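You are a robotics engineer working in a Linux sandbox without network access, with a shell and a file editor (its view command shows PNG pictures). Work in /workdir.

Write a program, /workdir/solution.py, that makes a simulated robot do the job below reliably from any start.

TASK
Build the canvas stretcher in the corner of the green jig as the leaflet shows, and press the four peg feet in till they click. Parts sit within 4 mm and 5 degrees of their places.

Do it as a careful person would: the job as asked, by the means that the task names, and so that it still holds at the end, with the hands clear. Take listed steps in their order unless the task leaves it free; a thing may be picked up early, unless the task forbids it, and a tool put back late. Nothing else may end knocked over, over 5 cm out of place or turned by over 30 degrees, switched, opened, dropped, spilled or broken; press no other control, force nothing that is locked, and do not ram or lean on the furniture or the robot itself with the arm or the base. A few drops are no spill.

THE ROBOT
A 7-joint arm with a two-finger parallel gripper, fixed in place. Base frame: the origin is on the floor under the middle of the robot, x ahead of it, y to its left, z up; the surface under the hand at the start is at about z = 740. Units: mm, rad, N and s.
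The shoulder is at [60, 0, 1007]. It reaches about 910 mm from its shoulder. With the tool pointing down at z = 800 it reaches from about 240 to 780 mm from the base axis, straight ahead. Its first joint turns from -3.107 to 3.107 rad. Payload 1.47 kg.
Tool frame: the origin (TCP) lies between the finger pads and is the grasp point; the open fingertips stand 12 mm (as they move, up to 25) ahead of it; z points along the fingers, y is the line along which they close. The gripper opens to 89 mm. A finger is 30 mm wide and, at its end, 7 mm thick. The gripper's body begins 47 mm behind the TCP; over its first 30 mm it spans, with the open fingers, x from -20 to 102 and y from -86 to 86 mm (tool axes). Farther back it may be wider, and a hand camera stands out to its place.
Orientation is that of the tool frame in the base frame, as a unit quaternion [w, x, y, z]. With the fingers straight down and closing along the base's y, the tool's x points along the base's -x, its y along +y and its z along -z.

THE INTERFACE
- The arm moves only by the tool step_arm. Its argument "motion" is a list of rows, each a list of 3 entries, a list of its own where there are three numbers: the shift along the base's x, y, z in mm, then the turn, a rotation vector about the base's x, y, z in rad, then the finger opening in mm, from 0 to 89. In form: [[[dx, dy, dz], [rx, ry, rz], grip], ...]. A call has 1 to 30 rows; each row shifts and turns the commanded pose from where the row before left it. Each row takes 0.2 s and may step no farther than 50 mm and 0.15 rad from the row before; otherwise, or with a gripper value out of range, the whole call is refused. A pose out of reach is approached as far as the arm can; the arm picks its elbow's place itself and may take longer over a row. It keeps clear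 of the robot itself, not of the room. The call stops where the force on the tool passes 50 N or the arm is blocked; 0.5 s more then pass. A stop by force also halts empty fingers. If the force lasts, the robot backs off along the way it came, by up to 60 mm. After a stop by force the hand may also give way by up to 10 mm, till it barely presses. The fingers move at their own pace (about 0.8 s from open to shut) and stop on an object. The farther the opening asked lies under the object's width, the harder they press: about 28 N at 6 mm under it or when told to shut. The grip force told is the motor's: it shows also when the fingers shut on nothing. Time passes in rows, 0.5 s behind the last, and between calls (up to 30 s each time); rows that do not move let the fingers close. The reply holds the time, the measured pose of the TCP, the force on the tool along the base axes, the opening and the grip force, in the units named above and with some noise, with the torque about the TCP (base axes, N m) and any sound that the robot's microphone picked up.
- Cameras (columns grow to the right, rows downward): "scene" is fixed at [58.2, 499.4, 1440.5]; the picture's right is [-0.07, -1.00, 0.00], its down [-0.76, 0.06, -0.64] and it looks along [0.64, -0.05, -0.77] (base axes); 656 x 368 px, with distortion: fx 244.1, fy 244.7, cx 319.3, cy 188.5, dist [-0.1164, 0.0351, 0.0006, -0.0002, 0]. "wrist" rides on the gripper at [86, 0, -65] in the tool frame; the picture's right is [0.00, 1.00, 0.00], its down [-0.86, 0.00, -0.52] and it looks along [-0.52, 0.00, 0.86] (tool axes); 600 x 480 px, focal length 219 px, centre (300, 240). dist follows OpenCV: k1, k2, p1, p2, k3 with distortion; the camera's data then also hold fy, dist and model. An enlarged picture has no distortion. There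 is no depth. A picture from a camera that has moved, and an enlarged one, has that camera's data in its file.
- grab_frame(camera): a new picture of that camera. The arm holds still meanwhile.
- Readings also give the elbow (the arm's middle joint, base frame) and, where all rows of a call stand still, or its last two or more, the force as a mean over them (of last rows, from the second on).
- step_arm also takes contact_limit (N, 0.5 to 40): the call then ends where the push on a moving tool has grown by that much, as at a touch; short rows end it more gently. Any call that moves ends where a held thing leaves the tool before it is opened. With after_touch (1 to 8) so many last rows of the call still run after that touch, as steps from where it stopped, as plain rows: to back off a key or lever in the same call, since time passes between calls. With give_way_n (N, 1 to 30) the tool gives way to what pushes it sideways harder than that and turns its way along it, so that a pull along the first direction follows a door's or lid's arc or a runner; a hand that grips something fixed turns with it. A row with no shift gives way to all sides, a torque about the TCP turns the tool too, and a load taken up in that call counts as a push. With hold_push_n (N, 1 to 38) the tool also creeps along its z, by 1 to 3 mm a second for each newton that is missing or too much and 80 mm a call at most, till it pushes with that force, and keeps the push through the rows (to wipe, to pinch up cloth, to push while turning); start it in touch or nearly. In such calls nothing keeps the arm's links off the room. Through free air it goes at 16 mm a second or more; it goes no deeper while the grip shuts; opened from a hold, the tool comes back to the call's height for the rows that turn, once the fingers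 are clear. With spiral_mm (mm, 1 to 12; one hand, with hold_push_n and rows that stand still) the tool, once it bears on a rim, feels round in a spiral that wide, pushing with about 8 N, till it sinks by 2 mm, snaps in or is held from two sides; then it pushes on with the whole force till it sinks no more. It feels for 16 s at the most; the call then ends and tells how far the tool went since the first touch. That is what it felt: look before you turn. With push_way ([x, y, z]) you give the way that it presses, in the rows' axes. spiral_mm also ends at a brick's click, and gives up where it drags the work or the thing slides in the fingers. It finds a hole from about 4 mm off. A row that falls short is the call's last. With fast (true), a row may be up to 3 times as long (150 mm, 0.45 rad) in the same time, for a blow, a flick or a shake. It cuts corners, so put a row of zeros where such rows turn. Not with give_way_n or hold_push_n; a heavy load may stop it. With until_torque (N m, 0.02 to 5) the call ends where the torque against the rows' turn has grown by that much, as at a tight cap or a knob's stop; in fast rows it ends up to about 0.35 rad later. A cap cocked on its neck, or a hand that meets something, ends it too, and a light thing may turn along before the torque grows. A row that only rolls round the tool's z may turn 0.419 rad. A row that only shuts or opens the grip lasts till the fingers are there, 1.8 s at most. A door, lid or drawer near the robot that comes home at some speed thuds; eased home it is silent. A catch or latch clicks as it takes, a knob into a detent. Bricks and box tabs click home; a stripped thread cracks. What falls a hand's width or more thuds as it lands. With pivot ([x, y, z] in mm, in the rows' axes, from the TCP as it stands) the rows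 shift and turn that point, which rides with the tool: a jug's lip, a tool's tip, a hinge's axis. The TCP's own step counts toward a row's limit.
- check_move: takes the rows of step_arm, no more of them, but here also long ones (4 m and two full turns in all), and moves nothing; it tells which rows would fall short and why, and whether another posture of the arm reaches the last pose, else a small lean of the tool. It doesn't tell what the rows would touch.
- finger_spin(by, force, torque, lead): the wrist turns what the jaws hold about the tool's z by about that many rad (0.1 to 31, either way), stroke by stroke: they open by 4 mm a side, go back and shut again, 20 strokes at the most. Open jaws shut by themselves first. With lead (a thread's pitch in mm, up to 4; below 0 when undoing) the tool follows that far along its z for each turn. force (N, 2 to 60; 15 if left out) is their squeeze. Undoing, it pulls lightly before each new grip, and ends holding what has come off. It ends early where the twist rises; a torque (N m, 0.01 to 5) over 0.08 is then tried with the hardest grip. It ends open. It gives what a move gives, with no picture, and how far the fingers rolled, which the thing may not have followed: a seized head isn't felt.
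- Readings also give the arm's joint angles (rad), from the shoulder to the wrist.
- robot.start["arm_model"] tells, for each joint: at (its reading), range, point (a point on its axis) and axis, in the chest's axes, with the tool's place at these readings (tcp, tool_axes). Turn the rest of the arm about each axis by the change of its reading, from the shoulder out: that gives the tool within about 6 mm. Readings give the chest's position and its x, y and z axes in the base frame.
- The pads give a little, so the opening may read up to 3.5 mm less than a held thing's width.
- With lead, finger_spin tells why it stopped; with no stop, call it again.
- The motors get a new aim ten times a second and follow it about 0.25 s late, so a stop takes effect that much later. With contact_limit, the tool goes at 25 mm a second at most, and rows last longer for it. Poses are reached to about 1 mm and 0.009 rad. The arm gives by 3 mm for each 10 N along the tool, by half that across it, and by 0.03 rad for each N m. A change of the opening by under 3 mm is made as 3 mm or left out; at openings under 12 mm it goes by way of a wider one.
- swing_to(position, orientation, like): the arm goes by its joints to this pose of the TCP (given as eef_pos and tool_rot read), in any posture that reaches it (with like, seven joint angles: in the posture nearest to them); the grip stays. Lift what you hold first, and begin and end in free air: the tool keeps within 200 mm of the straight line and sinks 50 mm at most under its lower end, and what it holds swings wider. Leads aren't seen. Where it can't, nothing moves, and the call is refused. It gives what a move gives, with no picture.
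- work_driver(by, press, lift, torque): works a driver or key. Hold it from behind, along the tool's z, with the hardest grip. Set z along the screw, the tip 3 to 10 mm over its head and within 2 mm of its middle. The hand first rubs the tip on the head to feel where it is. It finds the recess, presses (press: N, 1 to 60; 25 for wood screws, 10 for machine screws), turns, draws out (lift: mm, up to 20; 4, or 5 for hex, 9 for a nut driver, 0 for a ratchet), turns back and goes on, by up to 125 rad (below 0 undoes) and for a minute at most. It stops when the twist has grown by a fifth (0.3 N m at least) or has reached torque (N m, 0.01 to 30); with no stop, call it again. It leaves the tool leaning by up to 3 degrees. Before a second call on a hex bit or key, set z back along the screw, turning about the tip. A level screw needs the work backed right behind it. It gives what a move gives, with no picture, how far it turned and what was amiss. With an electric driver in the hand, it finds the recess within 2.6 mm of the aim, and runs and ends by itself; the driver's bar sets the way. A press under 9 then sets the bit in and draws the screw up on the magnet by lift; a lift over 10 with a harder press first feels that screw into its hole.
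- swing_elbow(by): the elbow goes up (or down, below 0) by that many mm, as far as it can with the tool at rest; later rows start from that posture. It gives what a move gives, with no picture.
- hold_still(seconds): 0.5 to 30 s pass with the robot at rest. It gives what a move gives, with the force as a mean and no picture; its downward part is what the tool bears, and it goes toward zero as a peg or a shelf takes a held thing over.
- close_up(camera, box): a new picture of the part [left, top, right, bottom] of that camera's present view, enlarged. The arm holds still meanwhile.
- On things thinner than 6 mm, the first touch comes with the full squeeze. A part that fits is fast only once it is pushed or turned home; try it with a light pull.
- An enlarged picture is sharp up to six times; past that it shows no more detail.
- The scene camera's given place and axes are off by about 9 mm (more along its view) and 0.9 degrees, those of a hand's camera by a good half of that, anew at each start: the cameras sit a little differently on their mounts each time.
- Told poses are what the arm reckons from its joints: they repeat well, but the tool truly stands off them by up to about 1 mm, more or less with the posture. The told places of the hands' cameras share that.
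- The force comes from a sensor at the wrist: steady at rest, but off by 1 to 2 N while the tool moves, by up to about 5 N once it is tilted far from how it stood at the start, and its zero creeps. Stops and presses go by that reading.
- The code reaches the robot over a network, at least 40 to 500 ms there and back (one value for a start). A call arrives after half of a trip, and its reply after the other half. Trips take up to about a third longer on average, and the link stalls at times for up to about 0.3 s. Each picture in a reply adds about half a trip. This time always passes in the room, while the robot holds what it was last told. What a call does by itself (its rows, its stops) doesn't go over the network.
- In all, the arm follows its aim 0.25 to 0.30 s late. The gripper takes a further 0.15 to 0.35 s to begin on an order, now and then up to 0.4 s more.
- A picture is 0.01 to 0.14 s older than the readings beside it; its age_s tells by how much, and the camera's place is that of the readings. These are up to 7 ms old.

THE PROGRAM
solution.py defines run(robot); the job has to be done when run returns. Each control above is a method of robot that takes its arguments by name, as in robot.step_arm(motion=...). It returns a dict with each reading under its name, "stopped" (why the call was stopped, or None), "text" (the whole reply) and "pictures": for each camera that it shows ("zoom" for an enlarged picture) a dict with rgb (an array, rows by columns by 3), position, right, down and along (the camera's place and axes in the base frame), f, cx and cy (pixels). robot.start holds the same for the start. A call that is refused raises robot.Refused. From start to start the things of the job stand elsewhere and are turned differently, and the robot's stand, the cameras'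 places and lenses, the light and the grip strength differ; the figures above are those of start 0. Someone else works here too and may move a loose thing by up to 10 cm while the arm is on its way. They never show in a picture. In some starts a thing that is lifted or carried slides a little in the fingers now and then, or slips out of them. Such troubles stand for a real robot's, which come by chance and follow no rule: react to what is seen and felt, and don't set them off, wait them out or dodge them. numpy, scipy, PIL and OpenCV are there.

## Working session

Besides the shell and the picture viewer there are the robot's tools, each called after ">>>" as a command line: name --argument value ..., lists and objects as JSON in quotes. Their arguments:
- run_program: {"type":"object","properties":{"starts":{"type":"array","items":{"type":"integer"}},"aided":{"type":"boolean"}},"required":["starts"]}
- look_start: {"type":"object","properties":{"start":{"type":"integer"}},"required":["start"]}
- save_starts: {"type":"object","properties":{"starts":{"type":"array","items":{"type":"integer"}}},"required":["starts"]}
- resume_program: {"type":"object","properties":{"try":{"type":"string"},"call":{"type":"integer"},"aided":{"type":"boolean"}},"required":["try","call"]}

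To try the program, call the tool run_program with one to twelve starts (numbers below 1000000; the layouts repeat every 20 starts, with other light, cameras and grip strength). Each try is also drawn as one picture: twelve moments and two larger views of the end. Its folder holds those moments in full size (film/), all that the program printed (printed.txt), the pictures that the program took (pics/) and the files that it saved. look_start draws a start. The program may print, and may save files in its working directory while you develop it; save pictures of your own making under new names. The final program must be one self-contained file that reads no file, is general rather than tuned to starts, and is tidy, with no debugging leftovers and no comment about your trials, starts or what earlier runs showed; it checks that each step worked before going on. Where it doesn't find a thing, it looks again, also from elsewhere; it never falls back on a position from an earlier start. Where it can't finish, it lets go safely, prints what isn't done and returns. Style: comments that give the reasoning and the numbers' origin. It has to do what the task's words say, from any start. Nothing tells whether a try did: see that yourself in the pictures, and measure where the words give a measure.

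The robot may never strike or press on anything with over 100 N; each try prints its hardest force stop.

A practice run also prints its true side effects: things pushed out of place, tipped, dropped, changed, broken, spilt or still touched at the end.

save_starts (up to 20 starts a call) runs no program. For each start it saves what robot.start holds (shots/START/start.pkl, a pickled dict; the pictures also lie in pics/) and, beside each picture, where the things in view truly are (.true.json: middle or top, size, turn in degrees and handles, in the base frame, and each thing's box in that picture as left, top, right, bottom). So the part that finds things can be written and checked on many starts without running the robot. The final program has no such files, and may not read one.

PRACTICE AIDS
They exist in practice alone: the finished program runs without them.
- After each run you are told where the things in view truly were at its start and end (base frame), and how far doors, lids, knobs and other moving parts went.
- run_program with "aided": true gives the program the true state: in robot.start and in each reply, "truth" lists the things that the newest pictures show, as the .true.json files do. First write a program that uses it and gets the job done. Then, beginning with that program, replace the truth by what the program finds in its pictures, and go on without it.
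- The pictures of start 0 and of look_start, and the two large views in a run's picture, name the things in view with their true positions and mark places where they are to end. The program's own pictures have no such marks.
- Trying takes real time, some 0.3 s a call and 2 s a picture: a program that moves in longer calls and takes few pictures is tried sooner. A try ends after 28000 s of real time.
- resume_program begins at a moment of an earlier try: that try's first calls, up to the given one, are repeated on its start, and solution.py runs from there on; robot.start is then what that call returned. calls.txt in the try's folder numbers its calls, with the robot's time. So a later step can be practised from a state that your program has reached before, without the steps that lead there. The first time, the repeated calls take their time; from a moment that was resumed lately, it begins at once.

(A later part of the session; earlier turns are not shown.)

```bash
cd /workdir && cat parts/4_x_pegs.py parts/4_y_fixtures.py parts/5_bench.py
```

```text
# ----- pegs

def peg_distances(cell=0.1, span=40.0):
    """A table of the distance to a peg's surface, below 0 inside it: rows by radius, columns along it."""
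    outline = np.vstack([PEG_PROFILE, PEG_PROFILE[::-1] * [1, -1]])
    solid = np.zeros((int(2 * span / cell),) * 2, np.uint8)
    cv2.fillPoly(solid, [np.round((outline + span) / cell).astype(np.int32)], 1)
    table = cv2.distanceTransform(1 - solid, cv2.DIST_L2, 0) - cv2.distanceTransform(solid, cv2.DIST_L2, 0)
    table = cv2.GaussianBlur(table * cell, (0, 0), 1.5)
    return lambda along, radius: map_coordinates(table, [(radius + span) / cell, (along + span) / cell], order=1, mode="nearest")


PEG_DISTANCE = peg_distances()


def redder(rgb, ratio):
    """Where red is over so many times green: about 3 on a peg, 2 on red cloth, 1.1 on pale wood."""
    return rgb[..., 0] - ratio * rgb[..., 1] > 4


def peg_outline(shot, point, radius=34):
    """Rays along the outline of the red patch nearest to a point, where the hand does not cut it."""
    middle, reach = shot.project(point), radius * shot.scale(point)
    # The window is redrawn at 200 cells a side, whatever the picture's scale.
    grid = middle + reach * np.stack(np.meshgrid(*[np.linspace(-1, 1, 200)] * 2), -1)
    window = cv2.GaussianBlur(shot.sample(grid), (0, 0), 0.8)
    # A peg's rim is paler than its core, so the patch may grow by 2 mm into what is just reddish.
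    core = cv2.morphologyEx(redder(window, 2.25).astype(np.uint8), cv2.MORPH_OPEN, np.ones((4, 4), np.uint8))
    outlines = patches(redder(window, 1.42) & (cv2.distanceTransform(1 - core, cv2.DIST_L2, 3) < 6), 300)
    if not outlines:
        return np.empty((0, 3))
    cells = max(outlines, key=lambda outline: cv2.pointPolygonTest(outline, (100, 100), True))[::3]
    cells = cells[(cells > 0).all(1) & (cells < 199).all(1)]
    rays = shot.rays(grid[cells[:, 1], cells[:, 0]])
    return rays[shot.sees(shot.eye + rays * length(point - shot.eye), grow=1.0)]


def peg_misses(shot, rays, pose):
    """By how much each ray passes the peg; a ray of its outline just grazes it."""
    depths = (rays @ (pose([5, 0, 0]) - shot.eye))[:, None] + np.linspace(-19, 19, 39)
    local = pose.local(shot.eye + depths[..., None] * rays[:, None])
    return PEG_DISTANCE(local[..., 0], np.hypot(local[..., 1], local[..., 2])).min(1)


def fit_peg(shots, guesses, prior=None):
    """The best fit of a peg to its outlines, and the share of these that it explains.

    prior(pose) may add what is known otherwise, as misses in mm.
    """
    outlines = [(shot, rays) for shot in shots for rays in [peg_outline(shot, guesses[0]([3, 0, 0]))] if len(rays) > 15]
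    if not outlines:
        return 0.0, guesses[0]

    def posed(values, guess):
        return along_axis(guess.p + values[:3], guess.x + (values[3] * guess.y + values[4] * guess.z) / 15)

    def misses(values, guess):
        pose = posed(values, guess)
        return np.concatenate([peg_misses(shot, rays, pose) for shot, rays in outlines] + [0.05 * values, prior(pose) if prior else []])

    fits = []
    for guess in guesses:
        for softness in (2.0, 0.4):
            best = least_squares(misses, np.zeros(5), args=(guess,), loss="cauchy", f_scale=softness,
                                 jac=lambda values, guess: slopes(misses, values, guess), max_nfev=12, xtol=1e-3)
            guess = posed(best.x, guess)
        fits.append((best.cost, guess))
    pose = min(fits, key=lambda fit: fit[0])[1]
    near = [np.abs(peg_misses(shot, rays, pose)) < 0.4 + 0.7 / shot.scale(pose.p) for shot, rays in outlines]
    return float(np.concatenate(near).mean()), pose


def slopes(function, values, *more, step=0.1):
    """The Jacobian by steps wide enough to bridge the cells of a table."""
    at = function(values, *more)
    return np.column_stack([(function(values + step * way, *more) - at) / step for way in np.eye(len(values))])


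def fit_loose_peg(shots, peg):
    """As fit_peg, from where a peg was seen; from afar its two ends may have been mistaken."""
    mark, pose = fit_peg(shots, [peg.pose, along_axis(peg.pose([5, 0, 0]), -peg.pose.x)])
    if mark < 0.8:      # it may have turned, or stand on its head
        mark, pose = fit_peg(shots, [pose] + [along_axis(peg.pose.p, way) for way in (peg.pose.y, -peg.pose.y, Z)])
    return mark, Peg(pose)


def fit_peg_at_height(shot, peg):
    """As fit_peg, from one picture: the peg's height and slope are kept."""
    mark, pose = fit_peg([shot], [peg.pose], lambda pose: 3 * (pose([[-15, 0, 0], [15, 0, 0]]) - peg.pose([[-15, 0, 0], [15, 0, 0]]))[:, 2])
    return mark, Peg(pose)


def fit_held_peg(shot, peg):
    """A peg between the pads and its mark. The size of its head tells how far off it is."""
    shot.hand = joined([])      # the edges are chosen to lie clear of the pads
    pose, shares = fit_edges([shot], HELD_PEG_EDGES, peg.pose, lambda _: shot.hand, reaches=(7, 4, 2, 1, 0.5))
    return min(shares.get(group, 0.0) for group in (0, 1)), Peg(pose)


def find_pegs(shots, frame, span):
    """The pegs that lie on a frame's plane within a span, each with its mark."""
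    found, places = [], []
    for shot in shots:
        plan = Plan(shot, frame.moved(PEG_RADIUS * Z), span, 1.0)
        # Seen from the side a peg's body covers 430 mm^2, and 250 from its end.
        for outline in patches(redder(cv2.GaussianBlur(plan.rgb, (0, 0), 1), 2.25) & plan.seen, 120, opening=5, closing=3):
            patch, half = rectangle(plan.place(outline))
            if half.max() < 35 and all(length(patch.p - place) > 12 for place in places):
                places.append(patch.p)
                found.append(fit_loose_peg(shots, Peg(along_axis(patch.p, patch.x if half[0] > half[1] else patch.y))))
    return found


# ----- what stands about: only its room matters, so boxes will do

def plan_masks(shots, frame, span, test, flat=False):
    """A map at 2 mm, and the cells whose tints pass a test.

    A thing with some height is drawn out to another side in each picture, so all have to agree on it.
    """
    plans = [Plan(shot, frame, span, 2.0) for shot in shots]
    passed, seen = np.array([test(tints(plan.rgb)) for plan in plans]), np.array([plan.seen for plan in plans])
    return plans[0], (passed & seen).any(0) & (flat | (passed | ~seen).all(0))


def find_slab(shots, frame, span, height, test):
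    """The box of a board or of the rack, or no box. Gaps are bridged: a hole's, and a board's bars."""
    flat = height <= BOARD
    plan, mask = plan_masks(shots, frame.moved(height * Z), span, test, flat)
    found = patches(mask, 2500 / plan.cell ** 2, opening=3 if flat else 5, closing=25 if flat else 5)
    if not found:
        return joined([])
    top, half = rectangle(plan.place(found[0]))
    half = half + plan.cell      # the outline runs through cells that lie well inside
    if not flat:
        half[half.argmin()] = RACK_WIDTH / 2
    return boxes(top, [(-half[0], half[0], -half[1], half[1], -height, 0)])


def is_blue(tint):
    return (tint[..., 1] > 0.02) & (np.abs(tint[..., 0] + 0.13) < 0.08) & (tint[..., 2] < np.log(150))


def is_brown(tint):
    return (tint[..., 0] > 0.21) & (tint[..., 0] < 0.5) & (tint[..., 1] > -0.4)


def is_white(tint):
    return (tint[..., 1] > -0.1) & (tint[..., 0] + tint[..., 1] > -0.3) & (tint[..., 2] > np.log(90))


def is_cloth(tint):
    return (tint[..., 0] > 0.52) | (tint[..., 1] < -0.52)       # red or yellow


def find_cloths(shots, frame, span):
    """Crumpled cloths as columns 20 mm square, higher the farther in they stand."""
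    plan, mask = plan_masks(shots, frame.moved(15 * Z), span, is_cloth)
    heap = np.zeros(mask.shape, np.uint8)
    cv2.fillPoly(heap, patches(mask, 4000 / plan.cell ** 2, opening=13), 1)     # a peg is too thin to stay
    depth = cv2.distanceTransform(heap, cv2.DIST_L2, 3)[::10, ::10] * plan.cell
    places = frame.local(plan.place(10 * np.argwhere(depth > 6)[:, ::-1]))
    # The heaps are up to 105 mm high.
    return boxes(frame, [(x - 10, x + 10, y - 10, y + 10, 0, min(20 + 1.5 * inward, 105))
                         for (x, y, _), inward in zip(places, depth[depth > 6])])


def leaflet_boxes(foot, width=LEAFLET_WIDTH):
    """The room that the leaflet takes, from the frame in the middle of its lower edge."""
    return boxes(foot @ Pose([0, 0, 0], rot(-LEAFLET_LEAN * X)), [(-width / 2, width / 2, 0, 100, 0, LEAFLET_HEIGHT)])


def find_leaflet(shot, frame):
    """The leaflet, from its white lower edge on the table behind the jig; None if it is not seen."""
    plan, mask = plan_masks([shot], frame, (-480, 480, 140, 420), is_white)
    for outline in patches(mask, 1000, closing=3)[:1]:
        hull = plan.place(cv2.convexHull(outline)[:, 0])
        # The lower edge is the longest chord that has all of the white behind it.
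        chords = [(length(end - start), along_axis((start + end) / 2, end - start))
                  for start, end in itertools.permutations(hull, 2) if unit(end - start) @ frame.x > 0.8]
        width, foot = max((chord for chord in chords if chord[1].local(hull)[:, 1].min() > -4), key=lambda chord: chord[0], default=(0, None))
        if width > 0.8 * LEAFLET_WIDTH:
            return leaflet_boxes(foot, LEAFLET_WIDTH + 20 + abs(LEAFLET_WIDTH - width))
    return None


# ---------------------------------------------------------------------------------------------
# The bench: what is where, and how to get about over it
# ---------------------------------------------------------------------------------------------

class Bench:
    """Keeps the places of all things, moves the arm clear of them and takes pictures of them."""

    def __init__(self, robot):
        self.robot, self.arm = robot, Arm(robot)
        self.mount, self.gains = np.zeros(6), np.ones(3)
        self.table = TABLE_GUESS
        self.jig = None
        self.boards = self.rack = self.leaflet = self.cloths = joined([])
        self.loose, self.built = [], []         # parts still to be fitted, and parts on the jig
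        self.held = None                        # the part in the fingers and its pose in the tool frame
        self.surveys = 0

    # ----- room to move

    def floors(self):
        """The boxes of what parts lie on: fingertips have to come close to these."""
        table = boxes(level([0, 0, self.table]), [(-2000, 2000, -2000, 2000, -200, 0)])
        return joined([table, self.boards] + ([boxes(self.jig, [JIG_PLATE])] if self.jig else []))

    def things(self, but=None):
        """The boxes of all else that is hard."""
        parts = [part.boxes() for part in self.loose + self.built if part is not but]
        return joined([self.rack, self.leaflet, *parts] + ([boxes(self.jig, JIG_FENCES)] if self.jig else []))

    def obstacles(self, but=None):
        return joined([self.floors(), self.things(but), self.cloths])

    def load_boxes(self, pose):
        """The hand, and what it holds, at a pose."""
        hand = hand_boxes(pose, self.arm.width)
        return joined([hand, self.held[0].boxes(pose @ self.held[1])]) if self.held else hand

    def posture_for(self, pose, obstacles=None):
        """The easiest posture for a pose in which the arm keeps 15 mm off everything, or None."""
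        obstacles = self.obstacles() if obstacles is None else obstacles
        return next((angles for angles in self.arm.postures(pose) if gap(self.arm.link_boxes(angles), obstacles) > 15), None)

    # ----- getting about with an empty hand

    def travel(self, goal, posture=None):
        """Takes the hand to a pose in free air: straight if it is near, else up, over and down."""
        arm, obstacles = self.arm, self.obstacles()
        posture = self.posture_for(goal, obstacles) if posture is None else posture
        if posture is None:
            raise NoWay("a pose is out of the arm's reach")
        line = arm.line(goal)
        if (np.abs(posture - arm.angles).max() < 0.9
                and all(gap(self.load_boxes(pose), obstacles) > 12 for pose in line[:-1]) and arm.can_follow(line)):
            arm.follow(line)
            return
        for height in self.table + np.array([110, 150, 200, 260, 330]):
            (start, first), (end, last) = self._raised(arm.aim, arm.angles, height), self._raised(goal, posture, height)
            if first is not None and last is not None and self._swing_is_clear(first, last, obstacles):
                if length(start.p - arm.aim.p) > 2:
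                    arm.move(start)
                arm.swing(end, last)
                if length(goal.p - end.p) > 2:
                    arm.move(goal)
                return
        raise NoWay("no clear way for the arm")

    def _raised(self, pose, posture, height):
        """A pose raised to a height, and its posture; a stretched arm draws in as it rises."""
        if pose.p[2] >= height:
            return pose, posture
        for share in (0.0, 0.4):
            raised = pose.at_height(height).moved(-share * (height - pose.p[2]) * self.arm.outward(pose.p))
            angles = self.arm.solve(raised, posture)
            if np.isfinite(self.arm.strain(angles)) and np.abs(angles - posture).max() < 1.5:
                return raised, angles
        return None, None

    def _swing_is_clear(self, first, last, obstacles):
        for angles in np.linspace(first, last, 4 + int(np.abs(last - first).max() / 0.15)):
            moving = joined([self.load_boxes(self.arm.forward(angles)[0]), self.arm.link_boxes(angles)])
            if gap(moving, obstacles) < 20:
                return False
        return True

    # ----- pictures

    def _shot(self, picture):
        hand = boxes(self.arm.pose, fingertip_spans(self.arm.width) + link_spans(self.arm.width) + HAND_BODY[:1])
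        return Shot(picture, self.mount, hand, self.gains)

    def _pixels(self, pose, points):
        local = (pose @ CAMERA @ nudged(Pose([0, 0, 0]), ANY_WAY, self.mount)).local(points)
        return FOCAL_LENGTH * local[:, :2] / np.maximum(local[:, 2:], 1.0) + PICTURE_SIZE / 2

    def shoot(self, points=None):
        """A picture from the wrist camera, enlarged to just hold the given points."""
        if points is not None:
            pixels = self._pixels(self.arm.pose, points)
            low, high = pixels.min(0).clip(0, PICTURE_SIZE), pixels.max(0).clip(0, PICTURE_SIZE)
            size = PICTURE_SIZE * max(((high - low + 12) / PICTURE_SIZE).max(), 1 / 6)     # sharp up to six times
            if size[0] < 0.9 * PICTURE_SIZE[0]:
                corner = ((low + high - size) / 2).clip(0, PICTURE_SIZE - size)
                box = [int(value) for value in (*corner, *(corner + size))]
                return self._shot(self.robot.close_up(camera="wrist", box=box)["pictures"]["zoom"])
        return self._shot(self.robot.grab_frame(camera="wrist")["pictures"]["wrist"])

    def go_to_view(self, eye, points, headings=None):
        """Puts the camera at the eye, or as near as it gets, with the points clear of the fingers."""
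        arm, obstacles = self.arm, self.obstacles()
        inward = -arm.outward(eye)
        if headings is None:
            headings = [heading_of(arm.aim), *(bearing(inward) + np.arange(-120, 121, 30) * DEG)]
        for shift in (0 * inward, 40 * inward, -40 * inward, 80 * inward + 30 * Z, 140 * inward + 30 * Z):
            options = []
            for heading, lean in itertools.product(headings, np.array([0, -10, -20, -32, 15]) * DEG):
                R = aimed(heading, lean)
                pose = Pose(eye + shift - R @ CAMERA.p, R)
                pixels = self._pixels(pose, points)
                # The fingers come into the picture below its row 275.
                lost = np.maximum([12, 12] - pixels, pixels - [588, 268]).clip(0).sum(1).mean()
                options.append((lost / 4 + length(turn_between(arm.aim.R, R)), pose))
            for _, pose in sorted(options, key=lambda option: option[0])[:16]:
                posture = self.posture_for(pose, obstacles) if gap(self.load_boxes(pose), obstacles) > 20 else None
                if posture is not None and arm.strain(posture) < 0.9:
                    try:
                        return self.travel(pose, posture)
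                    except NoWay:
                        continue
        raise NoWay("no place to look from")

    def look(self, eye, points, headings=None):
        self.go_to_view(eye, points, headings)
        return self.shoot(points)

    # ----- the jig and the camera

    def find_jig(self, pictures):
        """Finds the jig roughly: in the pictures at hand, and then from above."""
        arm, top = self.arm, self.table + PLATE
        patch = spot_jig(pictures, top)
        # Without a sight of it, the camera is taken round at about half the arm's reach.
        round_about = itertools.cycle(arm.shoulder + 380 * rot(angle * DEG * Z) @ X for angle in (0, 50, -50))
        for _ in range(7):
            below = np.r_[(patch[0].p if patch else next(round_about))[:2], top]
            self.go_to_view(below + 310 * Z, below + 150 * np.array([X, -X, Y, -Y]), [bearing(-arm.outward(below))])
            shot = self.shoot()
            patch = spot_jig([shot], top)
            if patch and length(patch[0].p - below) < 70 and patch[1].min() > 120:
                return orient_jig(shot, patch[0]), shot
        raise Trouble("the green jig is nowhere to be seen")

    def set_up(self):
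        """Finds the jig, feels its height, and learns from it how the wrist camera sits and sees."""
        arm, pictures = self.arm, self.robot.start["pictures"]
        self.jig, first_shot = self.find_jig([Shot(pictures["scene"]), self._shot(pictures["wrist"])])
        # Till the leaflet is seen, all the room behind the jig counts as taken by it.
        self.leaflet = leaflet_boxes(self.jig @ Pose([0, JIG_PLATE[3] + 10, -PLATE]), 700)
        above = Pose(self.jig([0, 0, tip(OPEN) + 70]), aimed(bearing(-self.jig.y)))
        self.travel(above)
        arm.grip(40)
        arm.move(above.at_height(self.jig.p[2] + tip(40) + 15), step=20)
        if not arm.shift(-30 * Z, step=1.5, touch=2.5):
            raise Trouble("the jig's plate was not felt")
        self.jig = self.jig.at_height(arm.pose.p[2] - tip(arm.width))
        self.table = self.jig.p[2] - PLATE
        arm.shift(70 * Z)
        arm.grip(OPEN)
        self._calibrate([first_shot])

    def _calibrate(self, shots):
        """High views tell the camera's turn, and low ones tell its shift from a tilt."""
        outline = corners(boxes(self.jig, [JIG_PLATE]))
        for height in (290, 320):
            for side in (-1, 1):
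                for place, way in (((120 * side, 50), -self.jig.y), ((-70 * side, -10), side * self.jig.x - 0.15 * self.jig.y)):
                    shots.append(self.look(self.jig([*place, height]), outline, [bearing(way)]))
            self.mount, jig, error = calibrate(shots, self.jig, np.zeros(6), (24, 16, 10, 6, 3, 1.5))
            if error < 0.7:
                break
        else:
            raise Trouble("the pictures of the jig do not agree")
        for side in (1, -1):
            corner = jig([(side * x, y, 0) for x in (40, 155) for y in (-145, -10)])
            for way in (side * jig.x - 0.15 * jig.y, -jig.y)[::side]:
                shots.append(self.look(jig([70 * side, -50, 135]), corner, [bearing(way)]))
        self.mount, self.jig, _ = calibrate(shots, jig, self.mount, (4, 2, 1.2))
        self.gains = colour_gains(shots, self.jig)
        self.go_to_view(self.jig([0, 20, 330]), self.jig([(x, y, -PLATE) for x in (-320, 320) for y in (150, 280)]))
        leaflet = find_leaflet(self.shoot(), self.jig.at_height(self.table))
        self.leaflet = self.leaflet if leaflet is None else leaflet

    def _move_jig(self, jig):
        """What is built on the jig goes with it."""
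        for part in self.built:
            part.pose = jig @ self.jig.inverse() @ part.pose
        self.jig = jig

    def measure_work(self):
        """Measures the jig and the bars on it from above. Returns the bars that are not to be seen there."""
        lost = [part for part in self.built if isinstance(part, Bar)]
        for eye in ((0, 20, 305), (40, -40, 290)):
            shot = self._look_at_jig(self.jig(eye))
            for bar in list(lost):
                mark, fitted = fit_built_bar(shot, bar, self.things(but=bar))
                if mark > 0.65:
                    bar.pose = fitted.pose
                    lost.remove(bar)
            if not lost:
                break
        return lost

    def _look_at_jig(self, eye):
        """Measures the jig, and returns the picture with its camera placed by the jig.

        So the arm's own errors drop out of where the bars lie on it.
        """
        cover = joined(part.boxes() for part in self.loose + self.built)
        for attempt in range(2):
            shot = self.look(eye, corners(boxes(self.jig, [JIG_PLATE])))
            for reaches in ((6, 3, 1.2), (24, 12, 6, 3, 1.2)):
                seen, shares = fit_edges([shot], JIG_EDGES, self.jig, lambda _: cover, reaches=reaches)
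                if sum(share > 0.7 for share in shares.values()) >= 4 and abs(seen.p[2] - self.jig.p[2]) < 5:
                    self._move_jig(level([*seen.p[:2], self.jig.p[2]], bearing(seen.x)))
                    shot.place(self.jig @ seen.inverse() @ shot.camera)
                    return shot
            if not attempt:
                self._move_jig(self.find_jig([shot])[0])
        raise Trouble("the jig's edges are not to be made out")

    # ----- the loose parts

    def survey(self):
        """Looks over the table on both sides of the jig and on it, each time from other places."""
        sway = (0, 50, -50)[self.surveys % 3]
        self.surveys += 1
        table, views = self.jig.at_height(self.table), {}
        for side in (1, 0, -1):
            eyes = [(side * 250, 60 - sway), (side * (400 + abs(sway)), sway - 70)] if side else [(80, sway), (-80, sway - 40)]
            area = self.jig([(side * 350 + x, y, 0) for x in (-220, 220) for y in (-210, 210)])
            views[side] = [self.look(self.jig([x, y, 320]), area) for x, y in eyes]
        beside = {1: (155, 660, -270, 280), -1: (-660, -155, -270, 280)}
        self.boards = joined(find_slab(views[side], table, span, BOARD, is_blue) for side, span in beside.items())
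        self.rack = joined(find_slab(views[side], table, span, RACK, is_brown) for side, span in beside.items())
        self.cloths = joined(find_cloths(views[side], table, span) for side, span in beside.items())
        self.loose = []
        fixed = joined([boxes(self.jig, [JIG_PLATE]), self.things()])
        # A plane half way up a board serves for bars on the table and on the boards alike.
        zones = [(views[1], table.moved(BOARD / 2 * Z), (60, 660, -280, 280)), (views[0], self.jig, (-280, 280, -270, 270)),
                 (views[-1], table.moved(BOARD / 2 * Z), (-660, -60, -280, 280))]
        self._take([peg for shots, frame, span in zones for peg in find_pegs(shots, frame, span)], fixed)
        for on_edge, raised in ((False, 0), (False, THICK), (True, 0)):
            kinds = [kind for kind in (LONG, SHORT, BRACE) if self.missing(kind.name)]
            if kinds:
                self._take([bar for shots, frame, span in zones
                            for bar in find_bars(shots, frame.moved(raised * Z), span, kinds, fixed, on_edge)], fixed)

    def missing(self, name):
        return PART_COUNTS[name] - sum(part.name == name for part in self.loose + self.built)

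    def _take(self, found, fixed):
        """Takes the best fits as loose parts, as far as they are missing and get in nothing's way."""
        for mark, part in sorted(found, key=lambda entry: -entry[0]):
            taken = joined([fixed] + [other.boxes() for other in self.loose])
            if (mark > 0.55 and self.missing(part.name) and 2 < part.pose.p[2] - self.table < 70
                    and gap(part.boxes(), taken) > -5):
                part.take_pose(part.pose)
                self.loose.append(part)

    def inspect(self, part):
        """Measures a loose part from two sides. Raises Trouble if it is not where it was."""
        outline = corners(part.boxes())
        outline = outline + 14 * unit(outline - part.pose.p)
        across = unit(np.cross(Z, part.pose.x)) if abs(part.pose.x[2]) < 0.9 else self.jig.x
        across = across * np.sign(across @ (self.arm.aim.p - part.pose.p))
        aside, above = (125, 205) if isinstance(part, Bar) else (70, 165)
        shots = [self.look(part.pose.p + side * aside * across + above * Z, outline) for side in (1, -1)]
        others = self.things(but=part)
        mark, fitted = fit_loose_bar(shots, part, others) if isinstance(part, Bar) else fit_loose_peg(shots, part)
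        if mark < 0.6:
            raise Trouble(f"the {part.name} is not where it was")
        part.take_pose(fitted.pose)
        if part.name == LONG.name and not part.on_edge:
            side = mortise_side(shots, part, others)
            if not side:
                raise Trouble("the long bar's mortise is not to be made out")
            # From here on the bar's y points out of its mortise.
            part.pose = part.pose @ level([0, 0, 0], np.pi * (side < 0))
```

```bash
cd /workdir && cat parts/6_hand.py
```

```text
# ---------------------------------------------------------------------------------------------
# Picking up, carrying and setting down
# ---------------------------------------------------------------------------------------------

HOVER = 45.0        # the open fingers wait this far over their grip, well over all that lies about
TOUCH = 3.0         # N: over the 2 N that the sensor is off in motion, under the 7 N that slide the jig


class Grip:
    """A way to take a part: the tool's pose in the part's frame, and the openings on and off it."""

    def __init__(self, hold, width, opening, cost):
        self.hold, self.width, self.opening, self.cost = hold, width, opening, cost


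def bar_grips(bar, depths=(14.5, 9.5)):
    """Grips across a bar, best at its middle, upright, deep, and with the fingers well open."""
    upright = Pose([0, 0, 0], rot(-bar.on_edge * np.pi / 2 * X))
    width, height = (THICK, bar.kind.width) if bar.on_edge else (bar.kind.width, THICK)
    last = int((bar.kind.half_body - 17) // 16)
    for heading, place, lean, depth, room in itertools.product(
            (0, np.pi), 16 * np.arange(-last, last + 1), np.array([0, 12, -12, 24, -24]) * DEG, depths, (24, 16, 9)):
        R = aimed(heading, lean)
        # The depth is that of the pads' lowest corner.
        tips = np.array([place, 0, height / 2 - depth + PAD_HALF_WIDTH * abs(np.sin(lean))])
        cost = abs(place) / 60 + 2.5 * abs(lean) + (14.5 - depth) / 8 + (24 - room) / 20
        yield Grip(upright @ Pose(tips - tip(width) * R[:, 2], R), width, width + room, cost)


def peg_grip(R, spot, on_pad, width, room, cost):
    """A grip on a lying peg that puts a spot of its axis on the pads: so far off their middle, and from their tips."""
    return Grip(Pose(spot * X - R @ [on_pad[0], 0, tip(width) - on_pad[1]], R), width, width + room, cost + (22 - room) / 20)


def planting_grips():
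    """Grips across a lying peg that leave its pin free, and the camera on top once the pin points down.

    The fingers lean so that the hand then clears the frame. The pads' lowest corner skims the table,
    and so they bear on both the head and the flange.
    """
    grips = []
    for (rank, lean), room in itertools.product(enumerate((22, 26, 18, 31)), (22, 14, 8)):
        R = aimed(0, lean * DEG)
        over_tips = (PEG_RADIUS - 1.5 - PAD_HALF_WIDTH * np.sin(lean * DEG)) * Z @ R
        grips.append(peg_grip(R, 3, (over_tips[0], -over_tips[2]), 2 * PEG_RADIUS, room, rank / 4))
    return grips


def shifting_grips(peg):
    """Any grips that get a peg out of an awkward place, such as against the rack or over a board's edge."""
    across = 2 * PEG_RADIUS
    if peg.on_head:
        return [Grip(Pose([tip(across) - 4, 0, 0], rot(angle * DEG * X) @ rot(-np.pi / 2 * Y)), across, across + 22, 0)
                for angle in range(0, 360, 45)]
    # Heading, spot, width, how far aside the pads may stand, and cost: across the middle, the head
    # or the flange; end to end; and aslant, from the head's rim to the flange's on the other side.
    ways = [(0, 0, across, 0, 0.0), (0, -11, across, 11.5, 0.6), (0, 11, across, 11.5, 0.6),
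            (90, (PEG_HEAD + PEG_POINT) / 2, PEG_POINT - PEG_HEAD, 11.5, 0.9), (45, 1, 34, 8, 1.5), (-45, 1, 34, 8, 1.5)]
    # However the peg slopes, the fingers close along a level line.
    return [peg_grip(peg.slope.T @ aimed((heading + about) * DEG, lean * DEG), spot, (aside, depth), width, room,
                     cost + abs(lean) / 30 + abs(aside) / 15 + (7.5 - depth) / 4)
            for (heading, spot, width, most, cost), about, lean, aside, depth, room in itertools.product(
                ways, (0, 180), (0, 15, -15, 30, -30, -45, -60), (0, 8, -8, 11.5, -11.5), (7.5, 5.5, 3.8), (22, 10))
            if abs(aside) <= most]


def turning_path(start, end, other_way):
    """Poses 20 mm or 0.1 rad apart that turn about the vertical the short way round, or the other way."""
    turn = wrap(heading_of(end) - heading_of(start))
    rest = turn_between(start.R, rot(-turn * Z) @ end.R)
    turn -= other_way * 2 * np.pi * np.sign(turn)
    count = int(np.ceil(max(length(end.p - start.p) / 20, np.hypot(turn, length(rest)) / 0.1, 1)))
    return [Pose(start.p + share * (end.p - start.p), rot(share * turn * Z) @ rot(share * rest) @ start.R)
            for share in np.arange(1, count + 1) / count]


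class Handler(Bench):
    """Moves parts about the bench."""

    def crowding(self, pose, opening, part, sink=0.0):
        """How tight it is for the hand at a pose: 0 with room to spare, infinite where it would hit.

        All but the fingertips are taken to sink by so much more.
        """
        hand = hand_boxes(pose, opening)
        hand[4:, 0] -= sink * Z
        room = gap(hand, self.things(but=part), 10)
        if room < 1.2 or gap(hand[:4], self.floors(), 5) < 0.8 or gap(hand[4:], self.floors(), 5) < 4:
            return np.inf
        # A cloth gives way and is known only roughly, so it may be brushed if nothing else will do.
        return max(7 - room, 0) / 3 + max(5 - gap(hand, self.cloths, 5), 0) / 6

    def choose_grip(self, part, grips, goals, carried=True, sink=0.0):
        """The easiest grip with room for the hand where the part lies and at a goal, and a way between.

        Returns the grip, the posture for it and the goal, or None.
        """
        options = []
        for grip in grips:
            cost = grip.cost + self.crowding(part.pose @ grip.hold, grip.opening, part)
            options += [(cost, grip, goal) for goal in goals if np.isfinite(cost)]
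        obstacles, postures, best = joined([self.floors(), self.things(but=part)]), {}, (np.inf, None)

        def posture_at(pose):
            key = tuple(np.r_[pose.p / 12, 20 * pose.R.ravel()].round())     # poses this close share a posture
            if key not in postures:
                postures[key] = self.posture_for(pose, obstacles)
            return postures[key]

        for cost, grip, goal in sorted(options, key=lambda option: option[0]):
            if cost > best[0] - 0.25:
                break
            start, end = part.pose @ grip.hold, goal @ grip.hold
            cost += self.arm.strain(posture_at(start))
            if cost < best[0]:
                cost += self.crowding(end, grip.width + 12, part, sink)
            if cost < best[0]:
                cost += self.arm.strain(posture_at(end))
            if cost < best[0] - 0.05 and (not carried or self.carry_path(part, grip.hold, grip.width, start, posture_at(start), goal)):
                best = cost, (grip, posture_at(start), goal)
        return best[1]

    def carry_path(self, part, hold, width, start, posture, goal, check=None):
        """The lowest clear path from a grip to over a goal, so that a part that slips has not far to fall."""
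        obstacles, inside_hand = joined([self.floors(), self.things(but=part)]), hold.inverse()
        middle = self.jig([0, -40, 0])
        for height in self.jig.p[2] + np.array([26, 39, 57, 80, 115]):
            if height < max(goal.p[2] + 12, (start @ inside_hand).p[2] - 1):
                continue
            # The path is that of the part, with the tool's orientation.
            first, last = Pose((start @ inside_hand).p, start.R).at_height(height), Pose(goal.p, goal.R @ hold.R).at_height(height)
            by_middle = [Pose(middle, R).at_height(height) for R in (last.R, first.R)]
            for other_way, stops in itertools.product((False, True), ([], by_middle[:1], by_middle[1:])):
                legs = zip([first] + stops, stops + [last])
                path = [first] + [pose for a, b in legs for pose in turning_path(a, b, other_way and a.R is not b.R and not np.allclose(a.R, b.R))]
                path = [pose.moved(-pose.R @ inside_hand.p) for pose in path]
                loads = (joined([hand_boxes(pose, width), part.boxes(pose @ inside_hand)]) for pose in path[1:])
                if any(gap(load, obstacles, 8) < 7 or gap(load, self.cloths, 1) < -12 for load in loads):
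                    continue
                path = self.arm.line(path[0], 12, start) + path[1:]
                postures = self.arm.track(path, posture)
                if postures and all(gap(self.arm.link_boxes(angles), obstacles, 16) > 12 for angles in postures[::3]):
                    if check is None or check(path):
                        return path
        return None

    def pick_up(self, part, grip, posture):
        """Grips a loose part, after a last look from just over it."""
        arm = self.arm
        arm.grip(grip.opening)
        hover = (part.pose @ grip.hold).moved(HOVER * part.up)
        self.travel(hover, arm.solve(hover, posture))
        shot, before = self.shoot(corners(part.boxes())), part.pose
        if isinstance(part, Bar):
            mark, fitted = fit_bar([shot], part, self.things(but=part), LEVEL_WAYS, (5, 2.5, 1.2))
        else:
            mark, fitted = fit_peg_at_height(shot, part)
        if mark < 0.55 or length(fitted.pose.p - before.p) > 7:
            raise Trouble(f"the {part.name} is not where it was")
        part.pose = before.moved(fitted.pose.p - before.p) if stands(part) else fitted.pose
        pose = part.pose @ grip.hold
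        if isinstance(part, Bar) or stands(part):
            self.lower_round(part, pose)
        else:       # the fingertips go right down to get well round the peg, but they reach out as they shut
            self.lower_round(part, pose.moved(4 * Z))
            reach = tip(grip.width) - tip(grip.opening)
            if arm.shift(-(7 + reach) * Z, step=0.6, touch=TOUCH - 0.5) and reach > 1.5:
                arm.shift(reach * Z)
        self.close_on(part, grip.width)
        # Shutting draws the part to the middle between the pads.
        seen, planned = (arm.pose.inverse() @ part.pose).p, grip.hold.inverse()
        self.held = part, Pose([seen[0], planned.p[1], seen[2]], planned.R)
        self.loose.remove(part)

    def lower_round(self, part, pose):
        """Lowers the open fingers round a part, feeling for anything in their way."""
        arm = self.arm
        arm.arrive(pose.moved(28 * part.up), -part.up)
        if arm.move(pose, step=3, touch=TOUCH + 1):
            if (arm.pose.p - pose.p) @ part.up > 3:
                raise Trouble(f"the fingers met something beside the {part.name}")
            arm.shift(1.5 * part.up)     # it was the table

    def close_on(self, part, width):
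        # The pads give, so the opening may read up to 3.5 mm less than the width.
        least = 2 * PEG_RADIUS if isinstance(part, Peg) else width      # a peg taken aslant may turn straight
        if not least - 5.5 < self.arm.grip(0) < width + 2.5:
            self.arm.grip(min(max(width, self.arm.width) + 10, OPEN))
            raise Trouble(f"the fingers did not close on the {part.name}")

    def carry(self, goal):
        """Carries the held part to over a goal."""
        arm, (part, inside_hand) = self.arm, self.held
        width = arm.width
        path = self.carry_path(part, inside_hand.inverse(), width, arm.aim, arm.angles, goal, arm.can_follow)
        if path is None:
            raise NoWay(f"no way to carry the {part.name}")
        arm.follow(path)
        if arm.width < width - 6:
            raise Trouble(f"the {part.name} has slipped out")

    def measure_held_bar(self):
        """Sees how the held bar lies in the fingers now: it may have slid."""
        bar = self.held[0]
        bar.pose = self.arm.pose @ self.held[1]
        mark, fitted = fit_held_bar(self.shoot(corners(bar.boxes())), bar)
        if mark > 0.65:
            self.held = bar, self.arm.pose.inverse() @ fitted.pose

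    def set_down(self, goal):
        """Lowers the held part on to what is under a goal, by feel, and lets go of it."""
        arm, (part, inside_hand) = self.arm, self.held
        pose = goal @ inside_hand.inverse()
        arm.move(pose.at_height(max(arm.aim.p[2], pose.p[2] + 8)), step=15)
        if not arm.move(pose.moved(4 * Z), step=4, touch=TOUCH + 1):
            arm.shift(-10 * Z, step=0.8, touch=TOUCH)
        if arm.pose.p[2] - pose.p[2] > 8:
            arm.shift(15 * Z)
            raise Trouble(f"something is in the {part.name}'s way")
        self.let_go()

    def let_go(self):
        """Opens the fingers by 7 mm a side and lifts them clear."""
        arm, (part, inside_hand) = self.arm, self.held
        part.pose, self.held = arm.pose @ inside_hand, None
        self.loose.append(part)
        arm.grip(min(arm.width + 14, OPEN))
        if abs(arm.pose.y[2]) > 0.4:    # the part leans on the lower pad, which would stand it up again
            arm.shift(-22 * arm.pose.z, step=2)
        arm.shift(HOVER * Z, step=15)

    def lay_bys(self, part, on_jig):
        """Places with room for a part on the boards, and perhaps on the jig: the roomy and near ones.

        A part that stands is tilted there beyond its balance (28 degrees for a bar), to sink on to its side.
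        """
        if isinstance(part, Bar):
            tilts = [rot(angle * DEG * X) for angle in ((48, 132) if part.on_edge else (0,))]
        else:
            tilts = [rot(-35 * DEG * Y) if part.on_head else part.slope if abs(part.pose.x[2]) < 0.5 else np.eye(3)]
        rests = [Pose(-corners(part.boxes(Pose([0, 0, 0], R)))[:, 2].min() * Z, R) for R in tilts]
        things, options = joined([self.things(but=part), self.cloths]), []
        for slab in joined([self.boards] + [boxes(self.jig, [JIG_PLATE])] * on_jig):
            top = Pose(slab[0] + slab[4, 2] * Z, slab[1:4].T)
            for x, y, quarter, rest in itertools.product(range(-120, 121, 15), range(-120, 121, 15), range(4), rests):
                pose = top @ level([x, y, 0], quarter * np.pi / 2) @ rest
                margin = (slab[4] - np.abs(top.local(corners(part.boxes(pose)))))[:, :2].min()
                # A peg may roll, so it is kept farther from the slab's edge than a bar.
                room = min(margin + (25 if isinstance(part, Bar) else -20), gap(part.boxes(pose), things, 28) if margin > -20 else 0)
                if room > 9:
                    options.append((length(pose.p - part.pose.p) / 40 - room, pose))
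        places = []
        for _, pose in sorted(options, key=lambda option: option[0]):
            if all(length(pose.p - other.p) > 50 or length(pose.R - other.R) > 0.1 for other in places):
                places.append(pose)
        return places[:24]

    def put_aside(self, part, on_jig, serves=None):
        """Lays a loose part down in a free place that serves. Returns False if there is no way to."""
        grips, places = list(bar_grips(part)) if isinstance(part, Bar) else shifting_grips(part), self.lay_bys(part, on_jig)
        while plan := self.choose_grip(part, grips, places):
            grip, posture, place = plan
            if serves is None or serves(part.at_rest(place)):
                stood = stands(part)
                self.pick_up(part, grip, posture)
                self.carry(place)
                self.set_down(place)
                part.pose = part.at_rest(place)
                if stood:
                    self.survey()
                return True
            places.remove(place)
        return False

    def free_hand(self):
        """After a mishap: lets go of what the fingers hold, without dropping it, and lifts them clear."""
        arm = self.arm
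        arm.follow([arm.aim])       # gives fingers that have lost their part the time to shut
        if self.held and arm.width > 8:
            self._lay_held_down()
        self.held = None
        if arm.opening == 0 and arm.width > 8:
            arm.grip(min(arm.width + 10, OPEN))
        if arm.aim.p[2] < self.table + 100:
            arm.shift(HOVER * Z, step=15)
        arm.grip(OPEN)

    def _lay_held_down(self):
        arm, (part, inside_hand) = self.arm, self.held
        part.pose, hold = arm.pose @ inside_hand, inside_hand.inverse()
        for place in self.lay_bys(part, on_jig=True):
            if np.isfinite(self.crowding(place @ hold, arm.width + 12, part)):
                with suppress(NoWay):
                    self.carry(place)
                    return self.set_down(place)
        # With no way to a free place, it is lowered on to whatever is under it.
        arm.shift(-(arm.aim.p[2] - self.table) * Z, step=3, touch=TOUCH)
        return self.let_go()


def stands(part):
    return part.on_edge if isinstance(part, Bar) else part.on_head
```

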